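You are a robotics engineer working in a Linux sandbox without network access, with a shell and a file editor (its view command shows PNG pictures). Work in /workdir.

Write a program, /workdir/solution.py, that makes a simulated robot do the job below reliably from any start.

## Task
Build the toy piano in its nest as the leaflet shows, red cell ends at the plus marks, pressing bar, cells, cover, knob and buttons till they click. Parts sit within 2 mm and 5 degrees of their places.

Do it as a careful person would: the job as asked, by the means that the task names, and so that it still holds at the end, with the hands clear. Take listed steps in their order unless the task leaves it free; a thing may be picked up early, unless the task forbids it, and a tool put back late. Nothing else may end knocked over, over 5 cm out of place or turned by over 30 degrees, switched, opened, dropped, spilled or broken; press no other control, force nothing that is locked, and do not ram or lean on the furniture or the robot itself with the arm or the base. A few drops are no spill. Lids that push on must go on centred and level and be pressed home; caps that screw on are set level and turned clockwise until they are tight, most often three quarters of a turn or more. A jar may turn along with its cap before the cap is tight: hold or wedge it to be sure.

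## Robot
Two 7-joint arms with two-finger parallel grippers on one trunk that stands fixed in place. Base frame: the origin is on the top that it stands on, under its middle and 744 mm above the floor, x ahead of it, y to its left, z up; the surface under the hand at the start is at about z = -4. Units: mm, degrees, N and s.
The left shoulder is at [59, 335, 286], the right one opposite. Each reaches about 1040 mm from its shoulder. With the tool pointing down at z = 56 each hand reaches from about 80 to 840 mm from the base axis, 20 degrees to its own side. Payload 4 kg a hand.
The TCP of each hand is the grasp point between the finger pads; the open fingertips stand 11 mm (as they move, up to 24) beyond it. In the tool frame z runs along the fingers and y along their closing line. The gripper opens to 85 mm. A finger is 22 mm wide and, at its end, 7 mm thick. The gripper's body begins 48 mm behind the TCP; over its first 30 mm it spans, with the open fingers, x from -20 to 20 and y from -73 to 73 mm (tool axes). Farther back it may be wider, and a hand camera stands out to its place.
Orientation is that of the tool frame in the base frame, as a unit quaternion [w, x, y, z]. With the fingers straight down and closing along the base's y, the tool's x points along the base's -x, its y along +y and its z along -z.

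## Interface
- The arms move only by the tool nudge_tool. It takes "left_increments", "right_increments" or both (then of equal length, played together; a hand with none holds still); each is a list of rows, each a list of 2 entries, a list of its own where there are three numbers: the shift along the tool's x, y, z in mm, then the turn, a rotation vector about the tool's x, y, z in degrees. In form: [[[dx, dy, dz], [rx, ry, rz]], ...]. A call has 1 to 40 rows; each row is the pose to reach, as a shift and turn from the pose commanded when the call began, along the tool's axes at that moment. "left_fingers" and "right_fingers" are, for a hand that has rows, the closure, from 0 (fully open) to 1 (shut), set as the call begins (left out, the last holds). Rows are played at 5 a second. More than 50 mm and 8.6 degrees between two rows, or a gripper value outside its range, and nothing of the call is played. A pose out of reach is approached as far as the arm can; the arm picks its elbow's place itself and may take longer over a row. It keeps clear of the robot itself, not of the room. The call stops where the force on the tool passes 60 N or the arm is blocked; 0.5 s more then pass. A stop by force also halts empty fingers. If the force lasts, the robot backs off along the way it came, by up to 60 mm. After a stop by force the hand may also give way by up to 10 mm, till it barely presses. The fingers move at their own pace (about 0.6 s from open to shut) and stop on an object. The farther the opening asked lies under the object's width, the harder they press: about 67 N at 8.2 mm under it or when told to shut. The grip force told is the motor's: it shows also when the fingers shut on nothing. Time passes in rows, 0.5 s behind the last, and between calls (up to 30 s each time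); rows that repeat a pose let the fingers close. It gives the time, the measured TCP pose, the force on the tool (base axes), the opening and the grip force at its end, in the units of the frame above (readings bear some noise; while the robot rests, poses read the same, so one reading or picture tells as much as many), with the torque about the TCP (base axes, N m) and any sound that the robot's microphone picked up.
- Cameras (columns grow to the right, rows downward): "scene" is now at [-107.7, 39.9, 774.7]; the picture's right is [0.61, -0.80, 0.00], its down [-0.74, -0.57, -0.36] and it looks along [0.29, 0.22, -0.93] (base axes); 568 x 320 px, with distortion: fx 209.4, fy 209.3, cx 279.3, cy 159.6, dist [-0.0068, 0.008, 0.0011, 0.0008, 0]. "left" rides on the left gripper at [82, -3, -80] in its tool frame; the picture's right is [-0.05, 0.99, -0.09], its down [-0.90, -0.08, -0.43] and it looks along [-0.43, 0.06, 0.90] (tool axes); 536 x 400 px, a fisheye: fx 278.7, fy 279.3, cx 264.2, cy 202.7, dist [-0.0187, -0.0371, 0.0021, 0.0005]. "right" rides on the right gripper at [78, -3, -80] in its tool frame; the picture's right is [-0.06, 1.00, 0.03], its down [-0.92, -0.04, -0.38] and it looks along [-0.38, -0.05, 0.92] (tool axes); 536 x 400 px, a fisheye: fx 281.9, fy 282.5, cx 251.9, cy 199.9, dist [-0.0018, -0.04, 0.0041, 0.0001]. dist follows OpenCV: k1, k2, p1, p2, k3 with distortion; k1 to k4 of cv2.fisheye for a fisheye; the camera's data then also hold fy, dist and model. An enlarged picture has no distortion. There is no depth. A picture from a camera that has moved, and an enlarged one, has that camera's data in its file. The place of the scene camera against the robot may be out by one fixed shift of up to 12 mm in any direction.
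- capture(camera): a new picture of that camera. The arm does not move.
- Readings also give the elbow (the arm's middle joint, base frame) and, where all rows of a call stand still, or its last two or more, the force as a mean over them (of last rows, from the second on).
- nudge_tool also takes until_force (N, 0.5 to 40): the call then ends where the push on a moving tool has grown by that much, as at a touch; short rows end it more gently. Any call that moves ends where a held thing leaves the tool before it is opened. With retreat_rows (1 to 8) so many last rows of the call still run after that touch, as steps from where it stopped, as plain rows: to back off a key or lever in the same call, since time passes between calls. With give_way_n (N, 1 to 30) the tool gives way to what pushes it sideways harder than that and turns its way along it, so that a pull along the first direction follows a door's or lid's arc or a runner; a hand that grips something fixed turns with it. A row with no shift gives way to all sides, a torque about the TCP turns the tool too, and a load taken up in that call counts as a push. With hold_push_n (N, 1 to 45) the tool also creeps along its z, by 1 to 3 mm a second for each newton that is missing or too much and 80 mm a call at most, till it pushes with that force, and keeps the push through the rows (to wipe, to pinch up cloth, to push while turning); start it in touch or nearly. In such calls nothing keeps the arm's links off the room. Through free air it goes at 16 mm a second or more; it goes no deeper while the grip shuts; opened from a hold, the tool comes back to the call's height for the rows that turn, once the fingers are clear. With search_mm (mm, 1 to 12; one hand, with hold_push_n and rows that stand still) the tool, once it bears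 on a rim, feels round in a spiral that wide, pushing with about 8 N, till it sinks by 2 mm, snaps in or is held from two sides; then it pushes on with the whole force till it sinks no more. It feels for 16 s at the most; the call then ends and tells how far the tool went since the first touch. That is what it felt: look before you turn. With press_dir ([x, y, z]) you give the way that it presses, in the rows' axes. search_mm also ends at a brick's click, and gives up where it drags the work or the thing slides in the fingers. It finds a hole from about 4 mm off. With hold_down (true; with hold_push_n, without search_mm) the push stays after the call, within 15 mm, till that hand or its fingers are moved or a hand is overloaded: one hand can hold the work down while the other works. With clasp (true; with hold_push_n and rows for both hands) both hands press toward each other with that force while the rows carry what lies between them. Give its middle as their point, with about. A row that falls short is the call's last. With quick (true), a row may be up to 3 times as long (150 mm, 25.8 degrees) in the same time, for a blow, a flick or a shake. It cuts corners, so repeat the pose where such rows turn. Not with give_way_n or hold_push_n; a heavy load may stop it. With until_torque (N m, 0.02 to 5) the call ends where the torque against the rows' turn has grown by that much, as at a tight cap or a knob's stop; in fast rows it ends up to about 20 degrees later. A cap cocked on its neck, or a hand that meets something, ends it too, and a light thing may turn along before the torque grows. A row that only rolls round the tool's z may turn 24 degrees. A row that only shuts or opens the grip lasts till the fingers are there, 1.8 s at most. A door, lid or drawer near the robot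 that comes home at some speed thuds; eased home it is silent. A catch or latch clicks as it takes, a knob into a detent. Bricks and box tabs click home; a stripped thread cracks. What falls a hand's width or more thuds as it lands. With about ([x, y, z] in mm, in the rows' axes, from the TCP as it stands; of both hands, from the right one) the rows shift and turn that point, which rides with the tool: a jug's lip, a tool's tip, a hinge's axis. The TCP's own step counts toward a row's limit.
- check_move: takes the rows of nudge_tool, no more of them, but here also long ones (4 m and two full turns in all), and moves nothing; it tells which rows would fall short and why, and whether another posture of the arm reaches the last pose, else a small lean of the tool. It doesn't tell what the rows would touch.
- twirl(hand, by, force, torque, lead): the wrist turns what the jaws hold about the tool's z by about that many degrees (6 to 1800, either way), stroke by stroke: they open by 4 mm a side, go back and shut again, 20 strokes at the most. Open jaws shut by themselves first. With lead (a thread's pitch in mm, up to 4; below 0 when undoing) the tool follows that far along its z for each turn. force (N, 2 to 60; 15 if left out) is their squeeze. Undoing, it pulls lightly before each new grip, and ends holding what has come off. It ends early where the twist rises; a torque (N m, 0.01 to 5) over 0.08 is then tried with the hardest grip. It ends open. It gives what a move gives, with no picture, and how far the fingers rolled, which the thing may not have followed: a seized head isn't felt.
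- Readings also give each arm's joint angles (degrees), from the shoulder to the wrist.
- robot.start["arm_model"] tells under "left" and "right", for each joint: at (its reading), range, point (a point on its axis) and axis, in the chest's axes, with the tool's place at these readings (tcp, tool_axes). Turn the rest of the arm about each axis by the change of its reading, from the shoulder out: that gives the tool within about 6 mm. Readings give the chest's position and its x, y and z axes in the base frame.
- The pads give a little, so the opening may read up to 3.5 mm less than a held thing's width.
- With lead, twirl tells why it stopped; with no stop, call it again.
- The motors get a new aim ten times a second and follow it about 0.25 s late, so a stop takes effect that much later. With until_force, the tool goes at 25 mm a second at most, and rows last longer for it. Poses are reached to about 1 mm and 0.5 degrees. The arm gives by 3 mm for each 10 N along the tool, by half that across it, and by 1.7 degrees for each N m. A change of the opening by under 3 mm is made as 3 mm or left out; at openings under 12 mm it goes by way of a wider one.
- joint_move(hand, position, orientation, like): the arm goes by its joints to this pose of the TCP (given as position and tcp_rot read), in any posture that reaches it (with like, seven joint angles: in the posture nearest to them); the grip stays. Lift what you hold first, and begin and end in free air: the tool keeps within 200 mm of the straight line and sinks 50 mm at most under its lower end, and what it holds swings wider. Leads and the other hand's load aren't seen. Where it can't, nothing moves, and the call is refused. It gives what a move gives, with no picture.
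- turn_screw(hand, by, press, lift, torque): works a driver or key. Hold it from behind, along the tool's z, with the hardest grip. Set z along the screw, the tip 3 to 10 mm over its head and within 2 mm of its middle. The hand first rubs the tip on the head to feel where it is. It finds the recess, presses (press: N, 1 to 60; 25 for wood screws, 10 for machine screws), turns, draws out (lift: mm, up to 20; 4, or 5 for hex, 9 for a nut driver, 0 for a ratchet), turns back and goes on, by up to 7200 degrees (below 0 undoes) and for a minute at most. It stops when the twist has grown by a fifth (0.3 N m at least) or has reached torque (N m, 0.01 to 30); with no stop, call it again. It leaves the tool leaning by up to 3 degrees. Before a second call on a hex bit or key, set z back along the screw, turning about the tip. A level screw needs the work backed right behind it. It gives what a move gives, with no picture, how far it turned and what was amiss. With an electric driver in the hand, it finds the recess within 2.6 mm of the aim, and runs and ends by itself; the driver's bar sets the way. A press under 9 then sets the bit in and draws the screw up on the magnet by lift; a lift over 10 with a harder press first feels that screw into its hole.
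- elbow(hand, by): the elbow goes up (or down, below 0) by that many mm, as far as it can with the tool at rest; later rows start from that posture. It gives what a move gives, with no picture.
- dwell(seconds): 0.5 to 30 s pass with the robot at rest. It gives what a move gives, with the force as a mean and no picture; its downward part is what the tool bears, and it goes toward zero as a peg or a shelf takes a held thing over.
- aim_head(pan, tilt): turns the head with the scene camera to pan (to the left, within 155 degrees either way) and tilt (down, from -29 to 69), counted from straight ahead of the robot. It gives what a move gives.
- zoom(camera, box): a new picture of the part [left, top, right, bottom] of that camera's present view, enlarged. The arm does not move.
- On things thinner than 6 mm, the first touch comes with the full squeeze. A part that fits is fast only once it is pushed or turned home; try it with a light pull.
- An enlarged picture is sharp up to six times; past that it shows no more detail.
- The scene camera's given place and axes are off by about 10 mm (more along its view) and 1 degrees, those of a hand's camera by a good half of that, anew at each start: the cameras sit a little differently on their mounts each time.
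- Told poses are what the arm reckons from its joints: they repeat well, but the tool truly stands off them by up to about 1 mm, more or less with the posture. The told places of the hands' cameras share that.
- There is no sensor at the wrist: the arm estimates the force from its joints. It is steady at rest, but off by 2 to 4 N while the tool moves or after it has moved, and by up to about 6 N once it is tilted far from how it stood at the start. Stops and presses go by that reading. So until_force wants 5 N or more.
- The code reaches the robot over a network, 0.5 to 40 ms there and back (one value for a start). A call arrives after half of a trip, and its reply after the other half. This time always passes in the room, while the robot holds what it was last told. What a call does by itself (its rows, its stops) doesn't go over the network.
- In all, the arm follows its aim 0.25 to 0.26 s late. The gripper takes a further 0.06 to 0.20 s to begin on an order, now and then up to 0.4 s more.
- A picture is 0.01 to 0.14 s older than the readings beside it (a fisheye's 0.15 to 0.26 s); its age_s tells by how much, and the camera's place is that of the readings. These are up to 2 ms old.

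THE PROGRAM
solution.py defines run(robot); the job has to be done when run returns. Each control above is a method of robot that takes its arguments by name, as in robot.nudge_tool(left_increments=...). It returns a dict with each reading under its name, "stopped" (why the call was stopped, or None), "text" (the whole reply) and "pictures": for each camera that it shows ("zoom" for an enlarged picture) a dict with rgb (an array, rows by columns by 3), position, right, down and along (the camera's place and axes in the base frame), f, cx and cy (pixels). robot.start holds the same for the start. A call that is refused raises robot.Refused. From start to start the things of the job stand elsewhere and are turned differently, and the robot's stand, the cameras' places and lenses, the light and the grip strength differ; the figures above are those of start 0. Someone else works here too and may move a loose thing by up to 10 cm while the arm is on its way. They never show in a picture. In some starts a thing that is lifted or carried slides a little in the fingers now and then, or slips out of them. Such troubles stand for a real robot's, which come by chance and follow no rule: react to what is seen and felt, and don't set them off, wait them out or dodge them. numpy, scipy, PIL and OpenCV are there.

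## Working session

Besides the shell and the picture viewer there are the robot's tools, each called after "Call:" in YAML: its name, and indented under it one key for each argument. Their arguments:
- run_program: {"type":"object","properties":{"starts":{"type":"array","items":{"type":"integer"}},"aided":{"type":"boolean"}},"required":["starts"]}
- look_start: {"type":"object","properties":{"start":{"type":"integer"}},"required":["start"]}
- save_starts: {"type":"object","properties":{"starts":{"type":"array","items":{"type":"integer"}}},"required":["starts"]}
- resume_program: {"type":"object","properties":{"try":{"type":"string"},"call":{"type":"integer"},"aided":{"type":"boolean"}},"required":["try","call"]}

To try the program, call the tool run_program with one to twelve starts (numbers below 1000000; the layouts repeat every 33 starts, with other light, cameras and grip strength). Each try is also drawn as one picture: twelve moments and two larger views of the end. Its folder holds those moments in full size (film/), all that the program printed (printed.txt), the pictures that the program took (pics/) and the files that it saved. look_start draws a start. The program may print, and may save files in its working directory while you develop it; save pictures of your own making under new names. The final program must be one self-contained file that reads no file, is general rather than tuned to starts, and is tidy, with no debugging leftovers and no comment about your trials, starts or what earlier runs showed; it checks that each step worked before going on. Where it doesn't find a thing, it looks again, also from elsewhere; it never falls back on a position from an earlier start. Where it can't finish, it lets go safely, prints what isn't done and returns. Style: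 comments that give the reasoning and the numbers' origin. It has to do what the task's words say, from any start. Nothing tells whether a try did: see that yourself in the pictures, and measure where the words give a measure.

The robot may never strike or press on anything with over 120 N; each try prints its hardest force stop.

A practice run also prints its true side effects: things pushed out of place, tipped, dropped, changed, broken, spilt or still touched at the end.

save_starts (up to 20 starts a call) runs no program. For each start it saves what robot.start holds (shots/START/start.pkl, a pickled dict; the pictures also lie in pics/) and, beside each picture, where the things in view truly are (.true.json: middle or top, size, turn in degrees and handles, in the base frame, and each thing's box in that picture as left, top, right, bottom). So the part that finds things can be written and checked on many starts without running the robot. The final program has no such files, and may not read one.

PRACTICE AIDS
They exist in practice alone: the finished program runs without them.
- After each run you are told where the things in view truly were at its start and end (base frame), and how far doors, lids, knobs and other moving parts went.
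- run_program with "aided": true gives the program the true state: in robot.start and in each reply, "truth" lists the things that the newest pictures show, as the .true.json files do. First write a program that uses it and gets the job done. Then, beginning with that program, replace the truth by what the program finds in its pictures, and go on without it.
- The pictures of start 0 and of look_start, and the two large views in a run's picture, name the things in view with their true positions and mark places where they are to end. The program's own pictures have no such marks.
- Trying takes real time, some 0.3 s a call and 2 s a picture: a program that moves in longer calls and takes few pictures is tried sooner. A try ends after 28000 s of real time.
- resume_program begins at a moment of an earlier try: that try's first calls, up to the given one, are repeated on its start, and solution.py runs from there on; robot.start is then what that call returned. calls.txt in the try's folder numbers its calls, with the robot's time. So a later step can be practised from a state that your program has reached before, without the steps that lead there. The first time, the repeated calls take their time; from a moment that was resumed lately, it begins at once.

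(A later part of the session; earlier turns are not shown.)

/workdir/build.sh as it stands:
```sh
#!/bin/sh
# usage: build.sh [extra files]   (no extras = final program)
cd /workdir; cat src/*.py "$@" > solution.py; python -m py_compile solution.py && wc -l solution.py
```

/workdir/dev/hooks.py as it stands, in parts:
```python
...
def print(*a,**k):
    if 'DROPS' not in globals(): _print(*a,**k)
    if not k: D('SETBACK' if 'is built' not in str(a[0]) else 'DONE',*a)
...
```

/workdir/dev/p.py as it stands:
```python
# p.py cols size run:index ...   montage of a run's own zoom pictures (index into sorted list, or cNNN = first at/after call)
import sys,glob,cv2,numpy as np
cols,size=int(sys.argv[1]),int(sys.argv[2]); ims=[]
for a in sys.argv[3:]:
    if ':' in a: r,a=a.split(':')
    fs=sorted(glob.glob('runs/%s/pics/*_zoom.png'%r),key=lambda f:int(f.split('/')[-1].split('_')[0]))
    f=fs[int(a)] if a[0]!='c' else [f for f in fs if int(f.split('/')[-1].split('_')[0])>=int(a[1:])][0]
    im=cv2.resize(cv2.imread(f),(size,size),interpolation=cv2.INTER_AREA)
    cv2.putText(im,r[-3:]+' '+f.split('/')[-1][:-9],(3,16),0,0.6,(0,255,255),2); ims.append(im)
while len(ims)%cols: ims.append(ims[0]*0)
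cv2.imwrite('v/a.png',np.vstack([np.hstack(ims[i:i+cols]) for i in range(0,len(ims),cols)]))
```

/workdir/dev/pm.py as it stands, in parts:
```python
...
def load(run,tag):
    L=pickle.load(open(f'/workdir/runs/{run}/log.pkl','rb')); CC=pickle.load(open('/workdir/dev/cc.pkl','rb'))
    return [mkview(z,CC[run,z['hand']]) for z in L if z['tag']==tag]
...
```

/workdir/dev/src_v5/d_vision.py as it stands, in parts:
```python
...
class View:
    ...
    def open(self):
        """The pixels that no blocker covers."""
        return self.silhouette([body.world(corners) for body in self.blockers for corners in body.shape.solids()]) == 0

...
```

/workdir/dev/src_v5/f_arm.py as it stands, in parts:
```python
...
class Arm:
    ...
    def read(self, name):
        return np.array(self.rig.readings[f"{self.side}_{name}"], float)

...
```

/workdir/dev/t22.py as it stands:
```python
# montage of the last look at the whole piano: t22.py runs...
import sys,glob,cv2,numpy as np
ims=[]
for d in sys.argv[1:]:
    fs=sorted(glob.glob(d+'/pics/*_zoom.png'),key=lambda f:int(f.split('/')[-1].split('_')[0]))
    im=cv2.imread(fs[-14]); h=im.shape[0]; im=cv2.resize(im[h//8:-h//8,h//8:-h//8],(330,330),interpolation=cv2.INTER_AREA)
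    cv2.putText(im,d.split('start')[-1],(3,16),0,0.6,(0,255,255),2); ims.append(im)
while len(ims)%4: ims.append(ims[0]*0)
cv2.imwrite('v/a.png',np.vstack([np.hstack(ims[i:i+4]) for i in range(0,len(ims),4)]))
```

View /workdir/v/a.png

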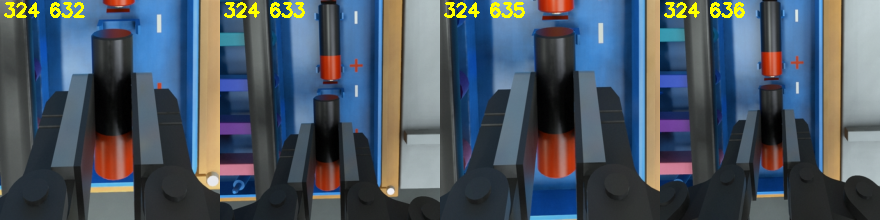

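Call:
run_program:
  starts: [331,332,333,334,335,336,337,338,339,340,341,342]

```text
start 331: the program ran to its end; ended at 1216 s after 684 calls; force stops 0; side effects: none; picture: runs/080_start331/film.png
truly, at the start (base frame, mm): contact board middle [422.0, -24.0, 12.0], turned 100.0 degrees; dome strip middle [473.0, -27.0, 13.0], turned -89.0 degrees; red piano key middle [406.0, 323.0, 8.0], turned 139.0 degrees; orange piano key middle [101.0, 180.0, 4.0], turned 12.0 degrees; yellow piano key middle [263.0, 263.0, 8.0], turned 158.0 degrees; green piano key middle [364.0, 172.0, 8.0], turned -51.0 degrees; teal piano key middle [541.0, 241.0, 4.0], turned 147.0 degrees; blue piano key middle [333.0, 457.0, 4.0], turned 56.0 degrees; purple piano key middle [126.0, 7.0, 4.0], turned 170.0 degrees; pink piano key middle [320.0, 250.0, 8.0], turned 1.0 degrees; large speaker middle [573.0, -325.0, 3.0], turned 49.0 degrees; key bar middle [521.0, -46.0, 15.0], turned 85.0 degrees; dry cell middle [384.0, -215.0, 4.0], turned 160.0 degrees; dry cell middle [423.0, -379.0, 10.0], turned 176.0 degrees; dry cell middle [357.0, -517.0, 4.0], turned 125.0 degrees; piano cover middle [248.0, -384.0, 20.0], turned -86.0 degrees
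truly, at the end (base frame, mm): contact board middle [241.0, -57.0, 11.0], turned -89.0 degrees; dome strip middle [241.0, -57.0, 16.0], turned 91.0 degrees; red piano key middle [266.0, 41.0, 28.0], turned -89.0 degrees; orange piano key middle [268.0, 14.0, 28.0], turned -89.0 degrees; yellow piano key middle [268.0, -15.0, 28.0], turned -89.0 degrees; green piano key middle [269.0, -42.0, 28.0], turned -89.0 degrees; teal piano key middle [269.0, -71.0, 28.0], turned -89.0 degrees; blue piano key middle [269.0, -99.0, 28.0], turned -89.0 degrees; purple piano key middle [269.0, -127.0, 28.0], turned -89.0 degrees; pink piano key middle [270.0, -155.0, 28.0], turned -89.0 degrees; large speaker middle [350.0, 41.0, 14.0], turned -131.0 degrees; key bar middle [313.0, -56.0, 38.0], turned -89.0 degrees; dry cell middle [355.0, -127.0, 19.0], turned -89.0 degrees; dry cell middle [354.0, -73.0, 19.0], turned -89.0 degrees; dry cell middle [353.0, -19.0, 19.0], turned -89.0 degrees; piano cover middle [333.0, -55.0, 47.0], turned -89.0 degrees
orange key: it does not lie as it was seen
The piano is built.

start 332: the program ran to its end; ended at 1175 s after 672 calls; force stops 0; side effects: none; picture: runs/080_start332/film.png
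truly, at the start (base frame, mm): contact board middle [419.0, -106.0, 10.0], turned -86.0 degrees; dome strip middle [473.0, -110.0, 11.0], turned -94.0 degrees; red piano key middle [222.0, 404.0, 3.0], turned 110.0 degrees; orange piano key middle [333.0, 257.0, 6.0], turned 100.0 degrees; yellow piano key middle [268.0, 195.0, 6.0], turned 106.0 degrees; green piano key middle [431.0, 260.0, 6.0], turned 8.0 degrees; teal piano key middle [344.0, 131.0, 6.0], turned -109.0 degrees; blue piano key middle [587.0, 209.0, 3.0], turned 154.0 degrees; purple piano key middle [396.0, 380.0, 6.0], turned -79.0 degrees; pink piano key middle [182.0, 128.0, 3.0], turned 23.0 degrees; large speaker middle [445.0, -555.0, 2.0], turned 63.0 degrees; key bar middle [512.0, -128.0, 13.0], turned 79.0 degrees; dry cell middle [358.0, -311.0, 12.0], turned 87.0 degrees; dry cell middle [353.0, -397.0, 12.0], turned 87.0 degrees; dry cell middle [275.0, -543.0, 3.0], turned -38.0 degrees; piano cover middle [182.0, -415.0, 19.0], turned -97.0 degrees
truly, at the end (base frame, mm): contact board middle [233.0, -91.0, 9.0], turned 85.0 degrees; dome strip middle [233.0, -92.0, 15.0], turned 86.0 degrees; red piano key middle [267.0, 1.0, 26.0], turned -94.0 degrees; orange piano key middle [265.0, -26.0, 26.0], turned -94.0 degrees; yellow piano key middle [263.0, -53.0, 26.0], turned -95.0 degrees; green piano key middle [261.0, -81.0, 26.0], turned -94.0 degrees; teal piano key middle [258.0, -108.0, 26.0], turned -94.0 degrees; blue piano key middle [257.0, -135.0, 26.0], turned -94.0 degrees; purple piano key middle [254.0, -162.0, 26.0], turned -94.0 degrees; pink piano key middle [252.0, -190.0, 26.0], turned -94.0 degrees; large speaker middle [348.0, -6.0, 13.0], turned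 -151.0 degrees; key bar middle [303.0, -97.0, 36.0], turned 86.0 degrees; dry cell middle [342.0, -118.0, 17.0], turned -94.0 degrees; dry cell middle [346.0, -65.0, 18.0], turned -94.0 degrees; piano cover middle [323.0, -99.0, 45.0], turned -94.0 degrees; volume knob middle [323.0, -191.0, 52.0], turned 64.0 degrees
The piano is built.

start 333: the program ran to its end; ended at 1201 s after 694 calls; force stops 0; side effects: none; picture: runs/080_start333/film.png
truly, at the start (base frame, mm): contact board middle [443.0, -94.0, 11.0], turned 100.0 degrees; dome strip middle [492.0, -82.0, 12.0], turned -79.0 degrees; red piano key middle [503.0, 311.0, 4.0], turned 1.0 degrees; orange piano key middle [323.0, 430.0, 4.0], turned -96.0 degrees; yellow piano key middle [374.0, 244.0, 8.0], turned 101.0 degrees; green piano key middle [232.0, 186.0, 8.0], turned 81.0 degrees; teal piano key middle [425.0, 151.0, 8.0], turned 49.0 degrees; blue piano key middle [555.0, 235.0, 4.0], turned 97.0 degrees; purple piano key middle [363.0, 324.0, 8.0], turned 64.0 degrees; pink piano key middle [316.0, 122.0, 8.0], turned -91.0 degrees; large speaker middle [646.0, -389.0, 3.0], turned -147.0 degrees; key bar middle [555.0, -75.0, 9.0], turned 97.0 degrees; dry cell middle [449.0, -302.0, 10.0], turned 108.0 degrees; dry cell middle [461.0, -434.0, 10.0], turned 19.0 degrees; dry cell middle [495.0, -517.0, 10.0], turned -152.0 degrees; piano cover middle [244.0, -470.0, 21.0], turned 114.0 degrees
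truly, at the end (base frame, mm): contact board middle [253.0, -129.0, 11.0], turned -79.0 degrees; dome strip middle [253.0, -129.0, 17.0], turned 101.0 degrees; red piano key middle [262.0, -25.0, 28.0], turned -79.0 degrees; orange piano key middle [267.0, -53.0, 28.0], turned -79.0 degrees; yellow piano key middle [273.0, -81.0, 28.0], turned -80.0 degrees; green piano key middle [278.0, -109.0, 28.0], turned -79.0 degrees; teal piano key middle [284.0, -137.0, 28.0], turned -79.0 degrees; blue piano key middle [289.0, -166.0, 28.0], turned -79.0 degrees; purple piano key middle [294.0, -194.0, 28.0], turned -78.0 degrees; pink piano key middle [300.0, -222.0, 28.0], turned -79.0 degrees; large speaker middle [346.0, -10.0, 14.0], turned -93.0 degrees; key bar middle [325.0, -114.0, 38.0], turned 101.0 degrees; dry cell middle [381.0, -179.0, 19.0], turned -79.0 degrees; dry cell middle [370.0, -125.0, 19.0], turned -79.0 degrees; dry cell middle [360.0, -70.0, 20.0], turned -79.0 degrees; piano cover middle [345.0, -111.0, 48.0], turned -79.0 degrees
orange key: it does not lie as it was seen
The piano is built.

start 334: the program ran to its end; ended at 1141 s after 677 calls; force stops 0; side effects: none; picture: runs/080_start334/film.png
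truly, at the start (base frame, mm): contact board middle [486.0, 157.0, 13.0], turned 76.0 degrees; dome strip middle [533.0, 146.0, 14.0], turned -100.0 degrees; red piano key middle [662.0, 421.0, 6.0], turned -80.0 degrees; orange piano key middle [529.0, 673.0, 6.0], turned 103.0 degrees; yellow piano key middle [475.0, 387.0, 10.0], turned 67.0 degrees; green piano key middle [493.0, 430.0, 10.0], turned -123.0 degrees; teal piano key middle [224.0, 319.0, 6.0], turned -23.0 degrees; blue piano key middle [429.0, 578.0, 10.0], turned 56.0 degrees; purple piano key middle [375.0, 385.0, 10.0], turned -120.0 degrees; pink piano key middle [434.0, 508.0, 10.0], turned -105.0 degrees; large speaker middle [290.0, -22.0, 5.0], turned 96.0 degrees; key bar middle [578.0, 114.0, 16.0], turned 72.0 degrees; dry cell middle [451.0, -138.0, 12.0], turned 40.0 degrees; dry cell middle [347.0, -140.0, 6.0], turned 7.0 degrees; dry cell middle [338.0, -273.0, 12.0], turned -51.0 degrees; piano cover middle [148.0, -119.0, 23.0], turned -90.0 degrees
truly, at the end (base frame, mm): contact board middle [292.0, 190.0, 13.0], turned 80.0 degrees; dome strip middle [292.0, 190.0, 19.0], turned -100.0 degrees; red piano key middle [339.0, 283.0, 30.0], turned -101.0 degrees; orange piano key middle [334.0, 255.0, 30.0], turned -101.0 degrees; yellow piano key middle [329.0, 227.0, 30.0], turned -101.0 degrees; green piano key middle [323.0, 198.0, 30.0], turned -101.0 degrees; teal piano key middle [318.0, 171.0, 30.0], turned -101.0 degrees; blue piano key middle [313.0, 142.0, 30.0], turned -101.0 degrees; purple piano key middle [308.0, 114.0, 30.0], turned -100.0 degrees; pink piano key middle [303.0, 85.0, 30.0], turned -101.0 degrees; large speaker middle [422.0, 266.0, 17.0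], turned 137.0 degrees; key bar middle [365.0, 176.0, 41.0], turned 80.0 degrees; dry cell middle [413.0, 205.0, 22.0], turned -100.0 degrees; dry cell middle [403.0, 150.0, 22.0], turned -101.0 degrees; piano cover middle [385.0, 172.0, 50.0], turned -100.0 degrees; volume knob middle [376.0, 76.0, 58.0], turned 33.0 degrees
cell 3: it slipped out of the fingers
cell 3: it is not where it was thought to be
The piano is built.

start 335: the program ran to its end; ended at 1047 s after 627 calls; force stops 0; side effects: none; picture: runs/080_start335/film.png
truly, at the start (base frame, mm): contact board middle [510.0, 309.0, 13.0], turned 74.0 degrees; dome strip middle [560.0, 297.0, 14.0], turned -105.0 degrees; red piano key middle [569.0, 519.0, 10.0], turned -132.0 degrees; orange piano key middle [188.0, 508.0, 6.0], turned 152.0 degrees; yellow piano key middle [721.0, 536.0, 6.0], turned -155.0 degrees; green piano key middle [552.0, 795.0, 6.0], turned 70.0 degrees; teal piano key middle [408.0, 576.0, 10.0], turned 179.0 degrees; blue piano key middle [568.0, 627.0, 10.0], turned 64.0 degrees; purple piano key middle [467.0, 726.0, 10.0], turned 146.0 degrees; pink piano key middle [622.0, 682.0, 10.0], turned -122.0 degrees; large speaker middle [259.0, -29.0, 5.0], turned 126.0 degrees; key bar middle [611.0, 300.0, 16.0], turned 75.0 degrees; dry cell middle [429.0, 122.0, 11.0], turned -88.0 degrees; dry cell middle [298.0, 105.0, 6.0], turned 77.0 degrees; dry cell middle [363.0, -35.0, 11.0], turned 93.0 degrees; piano cover middle [173.0, 90.0, 21.0], turned -102.0 degrees
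truly, at the end (base frame, mm): contact board middle [337.0, 359.0, 12.0], turned -105.0 degrees; dome strip middle [337.0, 359.0, 17.0], turned 76.0 degrees; red piano key middle [386.0, 443.0, 28.0], turned -104.0 degrees; orange piano key middle [380.0, 417.0, 28.0], turned -104.0 degrees; yellow piano key middle [373.0, 391.0, 28.0], turned -105.0 degrees; green piano key middle [366.0, 365.0, 28.0], turned -105.0 degrees; teal piano key middle [359.0, 340.0, 28.0], turned -105.0 degrees; blue piano key middle [353.0, 314.0, 28.0], turned -105.0 degrees; purple piano key middle [346.0, 288.0, 28.0], turned -105.0 degrees; pink piano key middle [339.0, 262.0, 28.0], turned -104.0 degrees; large speaker middle [462.0, 422.0, 15.0], turned -22.0 degrees; key bar middle [404.0, 342.0, 38.0], turned 76.0 degrees; dry cell middle [450.0, 366.0, 20.0], turned -104.0 degrees; dry cell middle [424.0, 266.0, 20.0], turned -104.0 degrees; dry cell middle [437.0, 316.0, 20.0], turned -105.0 degrees; piano cover middle [422.0, 338.0, 46.0], turned -104.0 degrees
red key: it does not lie as it was seen
red key: it is not where it was thought to be
The piano is built.

start 336: the program ran to its end; ended at 1243 s after 713 calls; force stops 0; side effects: none; picture: runs/080_start336/film.png
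truly, at the start (base frame, mm): contact board middle [441.0, -63.0, 8.0], turned -96.0 degrees; dome strip middle [488.0, -67.0, 9.0], turned -92.0 degrees; red piano key middle [382.0, 457.0, 1.0], turned 73.0 degrees; orange piano key middle [307.0, 205.0, 6.0], turned 70.0 degrees; yellow piano key middle [306.0, 315.0, 6.0], turned -115.0 degrees; green piano key middle [588.0, 211.0, 1.0], turned 113.0 degrees; teal piano key middle [160.0, 485.0, 1.0], turned -84.0 degrees; blue piano key middle [430.0, 164.0, 6.0], turned -129.0 degrees; purple piano key middle [54.0, 186.0, 1.0], turned -18.0 degrees; pink piano key middle [77.0, 32.0, 1.0], turned 2.0 degrees; large speaker middle [429.0, -454.0, 7.0], turned 59.0 degrees; key bar middle [532.0, -85.0, 11.0], turned -87.0 degrees; dry cell middle [400.0, -281.0, 12.0], turned -93.0 degrees; dry cell middle [432.0, -346.0, 8.0], turned 178.0 degrees; dry cell middle [382.0, -497.0, 8.0], turned -168.0 degrees; piano cover middle [188.0, -371.0, 18.0], turned -91.0 degrees
truly, at the end (base frame, mm): contact board middle [244.0, -60.0, 8.0], turned 88.0 degrees; dome strip middle [244.0, -60.0, 15.0], turned 88.0 degrees; red piano key middle [276.0, 40.0, 26.0], turned -91.0 degrees; orange piano key middle [275.0, 11.0, 26.0], turned -92.0 degrees; yellow piano key middle [274.0, -17.0, 26.0], turned -92.0 degrees; green piano key middle [273.0, -46.0, 26.0], turned -91.0 degrees; teal piano key middle [272.0, -75.0, 26.0], turned -91.0 degrees; blue piano key middle [272.0, -104.0, 26.0], turned -91.0 degrees; purple piano key middle [270.0, -132.0, 26.0], turned -92.0 degrees; pink piano key middle [270.0, -161.0, 26.0], turned -92.0 degrees; large speaker middle [361.0, 35.0, 12.0], turned 102.0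 degrees; key bar middle [318.0, -62.0, 36.0], turned 88.0 degrees; dry cell middle [358.0, -137.0, 17.0], turned -92.0 degrees; dry cell middle [361.0, -26.0, 17.0], turned -92.0 degrees; dry cell middle [359.0, -82.0, 17.0], turned -91.0 degrees; piano cover middle [338.0, -63.0, 45.0], turned -92.0 degrees
cell 2: it slipped out of the fingers
The piano is built.

start 337: the program ran to its end; ended at 1223 s after 704 calls; force stops 0; side effects: none; picture: runs/080_start337/film.png
truly, at the start (base frame, mm): contact board middle [489.0, 164.0, 5.0], turned 74.0 degrees; dome strip middle [532.0, 154.0, 6.0], turned -103.0 degrees; red piano key middle [560.0, 387.0, 2.0], turned -74.0 degrees; orange piano key middle [580.0, 491.0, 2.0], turned 74.0 degrees; yellow piano key middle [397.0, 471.0, 2.0], turned -105.0 degrees; green piano key middle [581.0, 438.0, 2.0], turned 80.0 degrees; teal piano key middle [428.0, 683.0, -2.0], turned -135.0 degrees; blue piano key middle [614.0, 681.0, -2.0], turned 80.0 degrees; purple piano key middle [719.0, 387.0, -2.0], turned -69.0 degrees; pink piano key middle [412.0, 549.0, 2.0], turned -114.0 degrees; large speaker middle [289.0, -256.0, -3.0], turned 168.0 degrees; key bar middle [571.0, 153.0, 8.0], turned 71.0 degrees; dry cell middle [401.0, -51.0, 7.0], turned -100.0 degrees; dry cell middle [387.0, -133.0, 7.0], turned -100.0 degrees; dry cell middle [372.0, -215.0, 7.0], turned -100.0 degrees; piano cover middle [171.0, -116.0, 13.0], turned -105.0 degrees
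truly, at the end (base frame, mm): contact board middle [299.0, 209.0, 4.0], turned 77.0 degrees; dome strip middle [299.0, 209.0, 9.0], turned -103.0 degrees; red piano key middle [346.0, 292.0, 20.0], turned -104.0 degrees; orange piano key middle [340.0, 267.0, 20.0], turned -104.0 degrees; yellow piano key middle [334.0, 241.0, 20.0], turned -103.0 degrees; green piano key middle [327.0, 215.0, 20.0], turned -104.0 degrees; teal piano key middle [321.0, 190.0, 20.0], turned -104.0 degrees; blue piano key middle [316.0, 164.0, 20.0], turned -104.0 degrees; purple piano key middle [310.0, 138.0, 20.0], turned -104.0 degrees; pink piano key middle [303.0, 113.0, 20.0], turned -104.0 degrees; large speaker middle [422.0, 273.0, 7.0], turned 22.0 degrees; key bar middle [365.0, 193.0, 30.0], turned -103.0 degrees; dry cell middle [411.0, 217.0, 12.0], turned -103.0 degrees; dry cell middle [399.0, 167.0, 12.0], turned -103.0 degrees; dry cell middle [387.0, 118.0, 12.0], turned -103.0 degrees; piano cover middle [384.0, 188.0, 38.0], turned -103.0 degrees
teal key: it does not lie as it was seen
cell 3: it slipped out of the fingers
The piano is built.

start 338: the program ran to its end; ended at 1167 s after 679 calls; force stops 0; side effects: none; picture: runs/080_start338/film.png
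truly, at the start (base frame, mm): contact board middle [441.0, 345.0, 5.0], turned 81.0 degrees; dome strip middle [493.0, 350.0, 6.0], turned -88.0 degrees; red piano key middle [408.0, 712.0, 2.0], turned 3.0 degrees; orange piano key middle [144.0, 751.0, -2.0], turned -165.0 degrees; yellow piano key middle [567.0, 634.0, -2.0], turned 177.0 degrees; green piano key middle [422.0, 876.0, -2.0], turned -87.0 degrees; teal piano key middle [301.0, 679.0, 2.0], turned -86.0 degrees; blue piano key middle [312.0, 621.0, 2.0], turned -75.0 degrees; purple piano key middle [165.0, 560.0, -2.0], turned -16.0 degrees; pink piano key middle [429.0, 598.0, 2.0], turned -38.0 degrees; large speaker middle [497.0, -114.0, 1.0], turned 176.0 degrees; key bar middle [548.0, 346.0, 8.0], turned 91.0 degrees; dry cell middle [419.0, 179.0, -2.0], turned 131.0 degrees; dry cell middle [429.0, 26.0, 4.0], turned 45.0 degrees; dry cell middle [429.0, -115.0, 4.0], turned -43.0 degrees; piano cover middle [165.0, 31.0, 14.0], turned -83.0 degrees
truly, at the end (base frame, mm): contact board middle [253.0, 342.0, 4.0], turned 92.0 degrees; dome strip middle [252.0, 342.0, 10.0], turned -88.0 degrees; red piano key middle [277.0, 438.0, 21.0], turned -88.0 degrees; orange piano key middle [278.0, 411.0, 21.0], turned -88.0 degrees; yellow piano key middle [279.0, 384.0, 21.0], turned -88.0 degrees; green piano key middle [280.0, 356.0, 21.0], turned -88.0 degrees; teal piano key middle [280.0, 329.0, 21.0], turned -88.0 degrees; blue piano key middle [281.0, 302.0, 21.0], turned -88.0 degrees; purple piano key middle [282.0, 274.0, 21.0], turned -88.0 degrees; pink piano key middle [283.0, 247.0, 21.0], turned -88.0 degrees; large speaker middle [358.0, 439.0, 8.0], turned 46.0 degrees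; key bar middle [323.0, 344.0, 31.0], turned -88.0 degrees; dry cell middle [365.0, 275.0, 12.0], turned -88.0 degrees; dry cell middle [362.0, 381.0, 12.0], turned -88.0 degrees; dry cell middle [364.0, 328.0, 12.0], turned -88.0 degrees; piano cover middle [342.0, 345.0, 40.0], turned -88.0 degrees
The piano is built.

start 339: the program ran to its end; ended at 1423 s after 782 calls; force stops 0; side effects: none; picture: runs/080_start339/film.png
truly, at the start (base frame, mm): contact board middle [423.0, 242.0, 14.0], turned -95.0 degrees; dome strip middle [474.0, 249.0, 16.0], turned -88.0 degrees; red piano key middle [77.0, 537.0, 7.0], turned 18.0 degrees; orange piano key middle [249.0, 537.0, 11.0], turned 123.0 degrees; yellow piano key middle [356.0, 645.0, 11.0], turned -33.0 degrees; green piano key middle [271.0, 452.0, 11.0], turned -68.0 degrees; teal piano key middle [261.0, 639.0, 11.0], turned -118.0 degrees; blue piano key middle [530.0, 540.0, 7.0], turned 148.0 degrees; purple piano key middle [371.0, 486.0, 11.0], turned -130.0 degrees; pink piano key middle [238.0, 755.0, 7.0], turned -64.0 degrees; large speaker middle [584.0, -106.0, 6.0], turned -81.0 degrees; key bar middle [506.0, 228.0, 17.0], turned 93.0 degrees; dry cell middle [379.0, 24.0, 17.0], turned -85.0 degrees; dry cell middle [368.0, -24.0, 13.0], turned 14.0 degrees; dry cell middle [395.0, -153.0, 17.0], turned -85.0 degrees; piano cover middle [171.0, -73.0, 23.0], turned -95.0 degrees
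truly, at the end (base frame, mm): contact board middle [232.0, 240.0, 14.0], turned -87.0 degrees; dome strip middle [232.0, 239.0, 19.0], turned -88.0 degrees; red piano key middle [256.0, 340.0, 31.0], turned -88.0 degrees; orange piano key middle [257.0, 311.0, 31.0], turned -88.0 degrees; yellow piano key middle [258.0, 283.0, 31.0], turned -88.0 degrees; green piano key middle [260.0, 255.0, 31.0], turned -88.0 degrees; teal piano key middle [261.0, 227.0, 31.0], turned -88.0 degrees; blue piano key middle [262.0, 199.0, 31.0], turned -88.0 degrees; purple piano key middle [263.0, 170.0, 31.0], turned -88.0 degrees; pink piano key middle [264.0, 142.0, 31.0], turned -88.0 degrees; large speaker middle [340.0, 340.0, 17.0], turned -33.0 degrees; key bar middle [304.0, 242.0, 41.0], turned -88.0 degrees; dry cell middle [348.0, 172.0, 22.0], turned -88.0 degrees; dry cell middle [346.0, 226.0, 22.0], turned -88.0 degrees; dry cell middle [344.0, 280.0, 22.0], turned -88.0 degrees; piano cover middle [324.0, 243.0, 50.0], turned -88.0 degrees
contact board: it slipped out of the fingers
key bar: it slipped out of the fingers
cell 2: it slipped out of the fingers
The piano is built.

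start 340: the program ran to its end; ended at 1239 s after 701 calls; force stops 0; side effects: none; picture: runs/080_start340/film.png
truly, at the start (base frame, mm): contact board middle [467.0, 197.0, 7.0], turned 84.0 degrees; dome strip middle [520.0, 191.0, 8.0], turned -98.0 degrees; red piano key middle [347.0, 537.0, 3.0], turned -89.0 degrees; orange piano key middle [516.0, 440.0, 3.0], turned 66.0 degrees; yellow piano key middle [351.0, 613.0, 3.0], turned -124.0 degrees; green piano key middle [533.0, 599.0, 3.0], turned -129.0 degrees; teal piano key middle [656.0, 457.0, -1.0], turned -4.0 degrees; blue piano key middle [156.0, 379.0, -1.0], turned 17.0 degrees; purple piano key middle [658.0, 678.0, -1.0], turned 80.0 degrees; pink piano key middle [248.0, 622.0, -1.0], turned -15.0 degrees; large speaker middle [497.0, -200.0, -1.0], turned -128.0 degrees; key bar middle [557.0, 197.0, 10.0], turned 85.0 degrees; dry cell middle [368.0, 29.0, -1.0], turned -90.0 degrees; dry cell middle [382.0, -66.0, 5.0], turned -24.0 degrees; dry cell middle [393.0, -248.0, 5.0], turned -139.0 degrees; piano cover middle [199.0, -72.0, 15.0], turned -123.0 degrees
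truly, at the end (base frame, mm): contact board middle [283.0, 223.0, 6.0], turned 82.0 degrees; dome strip middle [283.0, 223.0, 11.0], turned -98.0 degrees; red piano key middle [322.0, 311.0, 22.0], turned -98.0 degrees; orange piano key middle [318.0, 285.0, 22.0], turned -98.0 degrees; yellow piano key middle [315.0, 259.0, 22.0], turned -98.0 degrees; green piano key middle [312.0, 233.0, 22.0], turned -98.0 degrees; teal piano key middle [308.0, 206.0, 22.0], turned -98.0 degrees; blue piano key middle [304.0, 180.0, 22.0], turned -98.0 degrees; purple piano key middle [301.0, 154.0, 22.0], turned -98.0 degrees; pink piano key middle [297.0, 128.0, 22.0], turned -98.0 degrees; large speaker middle [400.0, 300.0, 9.0], turned 89.0 degrees; key bar middle [351.0, 214.0, 31.0], turned -98.0 degrees; dry cell middle [380.0, 141.0, 14.0], turned -98.0 degrees; dry cell middle [387.0, 192.0, 14.0], turned -98.0 degrees; piano cover middle [370.0, 212.0, 40.0], turned -98.0 degrees; volume knob middle [365.0, 122.0, 46.0], turned 32.0 degrees
orange key: it does not lie as it was seen
cell 1: it slipped out of the fingers
cell 1: it is not where it was thought to be
The piano is built.

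start 341: the program ran to its end; ended at 1381 s after 752 calls; force stops 0; side effects: none; picture: runs/080_start341/film.png
truly, at the start (base frame, mm): contact board middle [427.0, 326.0, 10.0], turned 92.0 degrees; dome strip middle [476.0, 325.0, 11.0], turned -87.0 degrees; red piano key middle [365.0, 689.0, 6.0], turned -80.0 degrees; orange piano key middle [414.0, 534.0, 6.0], turned 81.0 degrees; yellow piano key middle [279.0, 577.0, 6.0], turned 137.0 degrees; green piano key middle [259.0, 820.0, 2.0], turned 95.0 degrees; teal piano key middle [356.0, 747.0, 6.0], turned 82.0 degrees; blue piano key middle [233.0, 714.0, 6.0], turned 122.0 degrees; purple piano key middle [537.0, 591.0, 2.0], turned -81.0 degrees; pink piano key middle [74.0, 616.0, 2.0], turned 61.0 degrees; large speaker middle [591.0, -39.0, 1.0], turned -100.0 degrees; key bar middle [511.0, 322.0, 13.0], turned -83.0 degrees; dry cell middle [331.0, 91.0, 2.0], turned 112.0 degrees; dry cell middle [378.0, 15.0, 11.0], turned -101.0 degrees; dry cell middle [408.0, -136.0, 6.0], turned 94.0 degrees; piano cover middle [157.0, -12.0, 18.0], turned -86.0 degrees
truly, at the end (base frame, mm): contact board middle [235.0, 312.0, 8.0], turned 93.0 degrees; dome strip middle [235.0, 312.0, 14.0], turned -87.0 degrees; red piano key middle [256.0, 409.0, 25.0], turned -87.0 degrees; orange piano key middle [258.0, 382.0, 25.0], turned -87.0 degrees; yellow piano key middle [260.0, 355.0, 25.0], turned -86.0 degrees; green piano key middle [261.0, 327.0, 25.0], turned -87.0 degrees; teal piano key middle [263.0, 300.0, 25.0], turned -87.0 degrees; blue piano key middle [265.0, 272.0, 25.0], turned -87.0 degrees; purple piano key middle [266.0, 245.0, 25.0], turned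 -87.0 degrees; pink piano key middle [268.0, 218.0, 25.0], turned -87.0 degrees; large speaker middle [338.0, 412.0, 12.0], turned 126.0 degrees; key bar middle [305.0, 316.0, 35.0], turned -87.0 degrees; dry cell middle [347.0, 301.0, 17.0], turned -87.0 degrees; dry cell middle [344.0, 354.0, 16.0], turned -87.0 degrees; dry cell middle [350.0, 248.0, 16.0], turned -87.0 degrees; piano cover middle [325.0, 317.0, 43.0], turned -87.0 degrees
dome strip: it slipped out of the fingers
red key: it does not lie as it was seen
red key: it is not where it was thought to be
The piano is built.

start 342: the program ran to its end; ended at 1434 s after 773 calls; force stops 0; side effects: none; picture: runs/080_start342/film.png
truly, at the start (base frame, mm): contact board middle [360.0, 306.0, 6.0], turned -76.0 degrees; dome strip middle [416.0, 312.0, 8.0], turned -85.0 degrees; red piano key middle [296.0, 616.0, 2.0], turned 104.0 degrees; orange piano key middle [179.0, 689.0, 2.0], turned 92.0 degrees; yellow piano key middle [314.0, 512.0, 2.0], turned -97.0 degrees; green piano key middle [310.0, 684.0, 2.0], turned -73.0 degrees; teal piano key middle [189.0, 577.0, 2.0], turned 159.0 degrees; blue piano key middle [485.0, 626.0, -1.0], turned -66.0 degrees; purple piano key middle [192.0, 488.0, 2.0], turned -111.0 degrees; pink piano key middle [39.0, 497.0, -1.0], turned -27.0 degrees; large speaker middle [500.0, -142.0, 2.0], turned -107.0 degrees; key bar middle [447.0, 312.0, 9.0], turned 94.0 degrees; dry cell middle [372.0, 128.0, -1.0], turned 6.0 degrees; dry cell middle [383.0, 13.0, 5.0], turned 3.0 degrees; dry cell middle [389.0, -140.0, 5.0], turned -82.0 degrees; piano cover middle [149.0, -63.0, 15.0], turned 82.0 degrees
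truly, at the end (base frame, mm): contact board middle [175.0, 291.0, 5.0], turned -85.0 degrees; dome strip middle [174.0, 291.0, 11.0], turned -85.0 degrees; red piano key middle [194.0, 390.0, 22.0], turned -85.0 degrees; orange piano key middle [196.0, 362.0, 22.0], turned -85.0 degrees; yellow piano key middle [199.0, 335.0, 22.0], turned -85.0 degrees; green piano key middle [201.0, 307.0, 22.0], turned -85.0 degrees; teal piano key middle [203.0, 280.0, 22.0], turned -85.0 degrees; blue piano key middle [206.0, 252.0, 22.0], turned -85.0 degrees; purple piano key middle [208.0, 225.0, 22.0], turned -85.0 degrees; pink piano key middle [210.0, 198.0, 22.0], turned -85.0 degrees; large speaker middle [276.0, 395.0, 9.0], turned -148.0 degrees; key bar middle [245.0, 297.0, 32.0], turned 95.0 degrees; dry cell middle [283.0, 336.0, 13.0], turned -85.0 degrees; dry cell middle [287.0, 283.0, 14.0], turned -85.0 degrees; piano cover middle [265.0, 299.0, 41.0], turned -85.0 degrees; volume knob middle [281.0, 207.0, 48.0], turned 90.0 degrees
speaker: the hand has no room to take it that way
The piano is built.
```

```bash
cd /workdir && python dev/p.py 4 330 080_start340:-4 075_start307:-4 080_start340:-14 075_start307:-14 && cp v/a.png v/b.png && python dev/t22.py runs/080_*; tail -22 runs/080_start340/calls.txt | tr '\n' ';'
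```

```text
680 1221.1 s zoom;681 1222.7 s nudge_tool;682 1224.6 s nudge_tool;683 1226.4 s nudge_tool;684 1228.1 s nudge_tool;685 1229.5 s nudge_tool;686 1232.5 s nudge_tool;687 1232.5 s zoom;688 1233.1 s zoom;689 1233.2 s zoom;690 1233.2 s zoom;691 1233.3 s zoom;692 1233.3 s zoom;693 1233.4 s zoom;694 1233.5 s zoom;695 1233.5 s zoom;696 1233.6 s zoom;697 1233.7 s zoom;698 1233.7 s zoom;699 1233.8 s zoom;700 1233.8 s zoom;701 1238.6 s nudge_tool;
```

View /workdir/v/a.png

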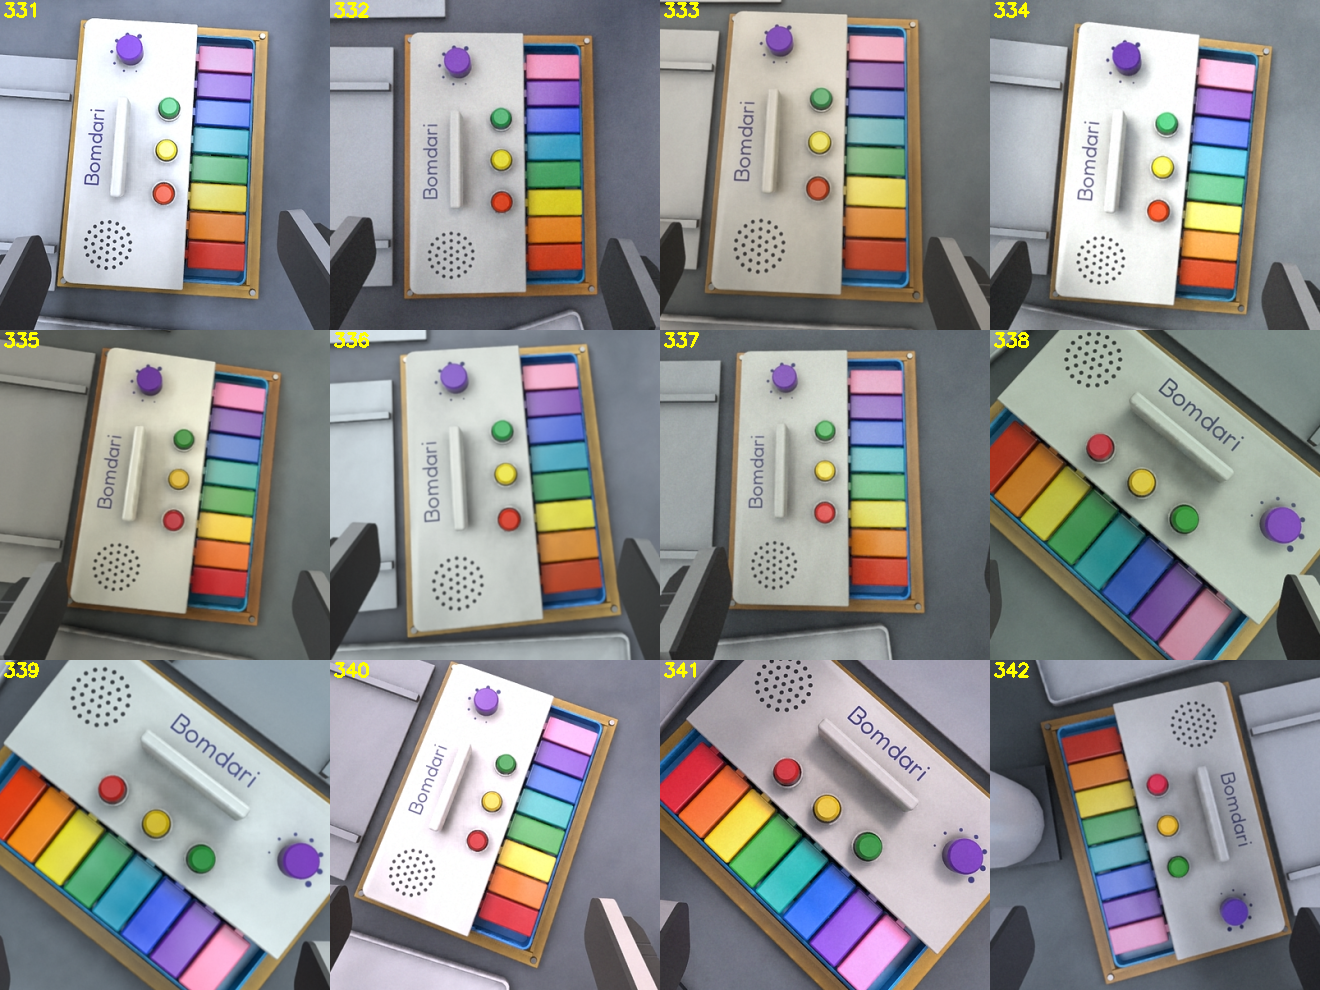

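View /workdir/v/b.png

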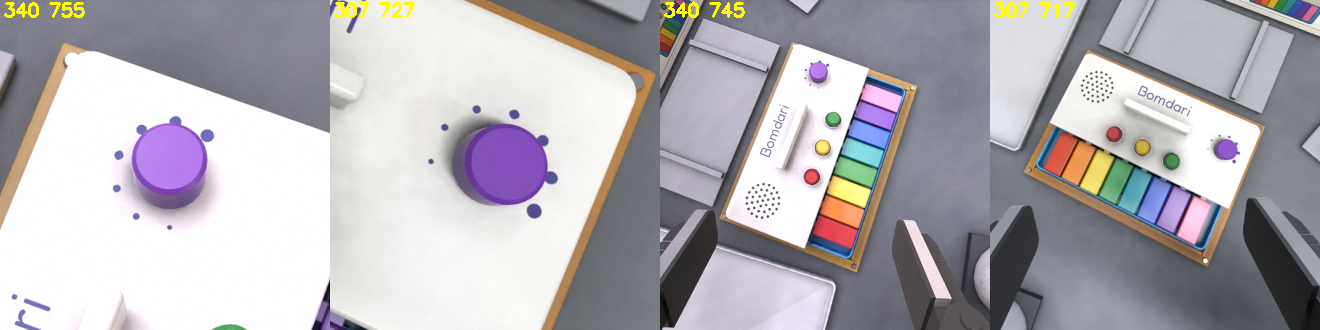

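```bash
cd /workdir && cat > solution.py <<'E'
def run(robot):
    seen={}
    for cam in ('left','right','scene'):
        for t in robot.capture(camera=cam).get('truth') or []:
            if any(k in t['name'] for k in ('knob','button','cover','cell','piano base')): seen[t['name'],tuple(t.get('centre',()))]=t
    for t in seen.values(): print(t['name'],t.get('centre'),t.get('size'),'yaw',t.get('yaw'),'tilt',t.get('tilt'),t.get('foot_top_z'))
E
sed -n 5,22p dev/hooks.py | cut -c1-200; grep -n "truth" dev/hooks.py | cut -c1-200; grep -n "KNOB" src/h_kit.py | tail -1
```

```text
LOG=[]; _memo={}; _keep=[]; _OUT=open('dev.txt','w'); RIG=[None]; NV=[0]
def D(*a):
    _print('%6.1f'%(RIG[0].readings['time'] if RIG[0] else 0),*a,file=_OUT,flush=True)
def _conv(o):
    if isinstance(o,(Shape,View)):
        if o.__dict__.get('_rec',(0,))[0]!=id(o):
            d={k:v for k,v in o.__dict__.items() if k!='_rec'}
            if isinstance(o,View):
                d={k:v for k,v in d.items() if k in('rgb','f','centre','size','pose','blockers','n','who','time')}; d['rgb']=cv2.imencode('.png',o.rgb)[1].tobytes()
            o._rec=(id(o),{'__c':type(o).__name__,**_conv(d)})
        return o._rec[1]
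    if isinstance(o,Body): return {'__c':'Body',**_conv(o.__dict__)}
    if isinstance(o,dict): return {k:_conv(v) for k,v in o.items()}
    if isinstance(o,(list,tuple)): return [_conv(v) for v in o]
    if isinstance(o,np.ndarray): return o.copy()
    return o
Shape.__getstate__=lambda s:{k:v for k,v in s.__dict__.items() if k!='_rec'}
def _who(n=2):
30:    v=_look(self,*a,**k); v.n=NV[0]; NV[0]+=1; v.who=self.side+' '+_who(); v.time=self.rig.readings['time']; LOG.append(('view',_conv(v),self.rig.readings.get('truth'))); D(' view',v.n,v.who); retu
58:        extra={k:v for k,v in r.items() if 'joints allow' not in k and 'stops so far' not in k and not k.startswith(('left_','right_','chest','head')) and k not in('text','time','pictures','truth',
80:    job.rig.readings['pictures']=None; job.rig.readings.pop('truth',None)
95:    D('FALLEN #%d'%(len(LOG)-1),part.name,[v.n for v in views],'sc %.2f n %d'%(r.score,r.count),r.middle,'up',r.pose[2,:3],'cpu %.0f'%(_tm.process_time()-t),[(t['centre'],t['tilt']) for t in RIG[0]
145:    _wrap(Rig,'call',None,lambda r,*a: (t:=[(t['centre'],t['tilt'],t['yaw'],t['foot_top_z']) for t in (RIG[0].robot.capture(camera=WATCH[1]).get('truth') or []) if WATCH[0] in t['name']]) and D(' 
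154:            *coloured(KNOB, [shift(94, 27, 38.7)], hues[11:], names),
```

Call:
resume_program:
  try: "080_start340"
  call: 700
  aided: true

```text
start 340: the program ran to its end; ended at 1234 s after 3 calls; force stops 0; side effects: none; picture: runs/081_start340/film.png
truly, at the start (base frame, mm): contact board middle [467.0, 197.0, 7.0], turned 84.0 degrees; dome strip middle [520.0, 191.0, 8.0], turned -98.0 degrees; red piano key middle [347.0, 537.0, 3.0], turned -89.0 degrees; orange piano key middle [516.0, 440.0, 3.0], turned 66.0 degrees; yellow piano key middle [351.0, 613.0, 3.0], turned -124.0 degrees; green piano key middle [533.0, 599.0, 3.0], turned -129.0 degrees; teal piano key middle [656.0, 457.0, -1.0], turned -4.0 degrees; blue piano key middle [156.0, 379.0, -1.0], turned 17.0 degrees; purple piano key middle [658.0, 678.0, -1.0], turned 80.0 degrees; pink piano key middle [248.0, 622.0, -1.0], turned -15.0 degrees; large speaker middle [497.0, -200.0, -1.0], turned -128.0 degrees; key bar middle [557.0, 197.0, 10.0], turned 85.0 degrees; dry cell middle [368.0, 29.0, -1.0], turned -90.0 degrees; dry cell middle [382.0, -66.0, 5.0], turned -24.0 degrees; dry cell middle [393.0, -248.0, 5.0], turned -139.0 degrees; piano cover middle [199.0, -72.0, 15.0], turned -123.0 degrees
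truly, at the end (base frame, mm): contact board middle [283.0, 223.0, 6.0], turned 82.0 degrees; dome strip middle [283.0, 223.0, 11.0], turned -98.0 degrees; red piano key middle [322.0, 311.0, 22.0], turned -98.0 degrees; orange piano key middle [318.0, 285.0, 22.0], turned -98.0 degrees; yellow piano key middle [315.0, 259.0, 22.0], turned -98.0 degrees; green piano key middle [312.0, 233.0, 22.0], turned -98.0 degrees; teal piano key middle [308.0, 206.0, 22.0], turned -98.0 degrees; blue piano key middle [304.0, 180.0, 22.0], turned -98.0 degrees; purple piano key middle [301.0, 154.0, 22.0], turned -98.0 degrees; pink piano key middle [297.0, 128.0, 22.0], turned -98.0 degrees; piano cover middle [370.0, 212.0, 40.0], turned -98.0 degrees; volume knob middle [365.0, 122.0, 46.0], turned 32.0 degrees; red tune button middle [344.0, 253.0, 47.0], turned 30.0 degrees; yellow tune button middle [339.0, 216.0, 47.0], turned 46.0 degrees; green tune button middle [334.0, 178.0, 47.0], turned -25.0 degrees; piano case middle [340.0, 216.0, 17.0], turned -98.0 degrees
dry cell [380.0, 141.0, 14.0] [48.0, 13.0, 14.0] yaw -98.0 tilt 102 [5.0, 22.0]
dry cell [387.0, 192.0, 14.0] [48.0, 13.0, 14.0] yaw -98.0 tilt 13 [5.0, 22.0]
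dry cell [394.0, 243.0, 14.0] [48.0, 13.0, 14.0] yaw -97.0 tilt 64 [5.0, 24.0]
piano cover [370.0, 212.0, 40.0] [242.0, 106.0, 44.0] yaw -98.0 tilt 0 [17.0, 62.0]
volume knob [365.0, 122.0, 46.0] [26.0, 26.0, 14.0] yaw 32.0 tilt 0 [39.0, 54.0]
red tune button [344.0, 253.0, 47.0] [17.0, 17.0, 15.0] yaw 30.0 tilt 0 [39.0, 54.0]
yellow tune button [339.0, 216.0, 47.0] [17.0, 17.0, 15.0] yaw 46.0 tilt 0 [39.0, 54.0]
green tune button [334.0, 178.0, 47.0] [17.0, 17.0, 15.0] yaw -25.0 tilt 0 [39.0, 54.0]
```

```bash
cd /workdir && cp solution.py dev/probe2.py && ./build.sh && cmp solution.py dev/final_v3.py
```

```text
2945 solution.py
```

```bash
cd /workdir && sed -n 150,157p src/h_kit.py; cat > dev/heights.py <<'E'
import pickle,glob,sys,numpy as np
class U(pickle.Unpickler):
    def find_class(s,m,n):
        try: return super().find_class(m,n)
        except Exception: return type(n,(),{'__new__':lambda c,*a,**k:object.__new__(c),'__setstate__':lambda s,x:None})
for d in sorted(sum([glob.glob('runs/%s*'%p) for p in sys.argv[1:]],[])):
    try: L=U(open(d+'/log.pkl','rb')).load()
    except Exception as e: print(d,e); continue
    T={}
    for e in [e for e in L if e[0]=='view'][-14:]:
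        for t in e[2] or []: T[t['name']]=t
    del L
    if 'volume knob' not in T: continue
    c=T['piano cover']; s=c['size'][0]/254.5
    mid=lambda t:(t['centre'][2]+sum(t['foot_top_z']))/3
    z0=mid(T['piano case'])
    print(d[-3:],'s %.2f'%s,'cover %.1f'%((mid(c)-z0)/s),' '.join('%s %.1f/%d'%(n[:3],(mid(t)-z0)/s,t['tilt']) for n,t in T.items() if 'knob' in n or 'tune' in n))
E
python dev/heights.py 066 067
```

```text
            Part(BAR.name, BAR, shift(0, 0, 25.6)),
            Part(SPEAKER.name, SPEAKER, shift(-96, 39, 0)),
            *[Part(f"cell {i + 1}", CELL, flat(x, 41, 10.9, 0 if redness[i] > 0 else 180)) for i, x in enumerate(CELL_X)],
            Part(COVER.name, COVER, shift(0, 19, 38.7)),
            *coloured(KNOB, [shift(94, 27, 38.7)], hues[11:], names),
            *coloured(BUTTON, [shift(x, -14, 38.7) for x in SOCKET_X], hues[8:11], names)]
```

```bash
cd /workdir && ls -d runs/06[67]* | head -3; ls runs/067* | head -40 | tr '\n' ' ' | cut -c1-300; python - <<'E'
import sys,glob; sys.argv=['x']
exec(open('dev/heights.py').read())
d=sorted(glob.glob('runs/067*'))[0]
L=U(open(d+'/log.pkl','rb')).load()
V=[e for e in L if e[0]=='view']
print(len(L),len(V),[len(e[2] or []) for e in V[-20:]])
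print([t['name'] for t in V[-1][2] or []])
E
```

```text
runs/066_start277
runs/066_start278
runs/066_start279
runs/067_start287: calls.txt ck116.pkl ck146.pkl ck181.pkl ck214.pkl ck240.pkl ck272.pkl ck309.pkl ck339.pkl ck354.pkl ck385.pkl ck414.pkl ck438.pkl ck452.pkl ck473.pkl ck486.pkl ck510.pkl ck533.pkl ck558.pkl ck56.pkl ck581.pkl ck616.pkl ck652.pkl ck88.pkl dev.txt film film.png log.pkl pics printed.
811 210 [16, 16, 16, 16, 16, 16, 16, 16, 16, 16, 16, 16, 16, 16, 16, 16, 16, 16, 16, 16]
['contact board', 'dome strip', 'red piano key', 'orange piano key', 'yellow piano key', 'green piano key', 'teal piano key', 'blue piano key', 'purple piano key', 'pink piano key', 'large speaker', 'key bar', 'dry cell', 'dry cell', 'dry cell', 'piano cover']
```

```bash
cd /workdir && cp dev/probe2.py solution.py; sed -n '575,625p' runs/075_start307/calls.txt | awk '{printf "%s:%.1f%s ", $1,$2,substr($4,1,1)}'
```

```text
575:994.6z 576:996.6n 577:996.6z 578:996.7z 579:998.1n 580:1000.4n 581:1002.1n 582:1003.9n 583:1005.6n 584:1007.3n 585:1009.8n 586:1011.1n 587:1015.3n 588:1015.4z 589:1019.0n 590:1021.5n 591:1021.5z 592:1023.3n 593:1025.0n 594:1026.5n 595:1030.5n 596:1034.4n 597:1035.5n 598:1035.6z 599:1035.6z 600:1037.4n 601:1037.4z 602:1037.5z 603:1038.9n 604:1040.8n 605:1042.5n 606:1044.2n 607:1045.9n 608:1047.7n 609:1049.0n 610:1053.2n 611:1053.3z 612:1056.9n 613:1059.4n 614:1059.4z 615:1061.0n 616:1062.7n 617:1064.2n 618:1067.4n 619:1070.3n 620:1071.6n 621:1071.6z 622:1071.7z 623:1073.6n 624:1073.6z 625:1073.6z 
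```

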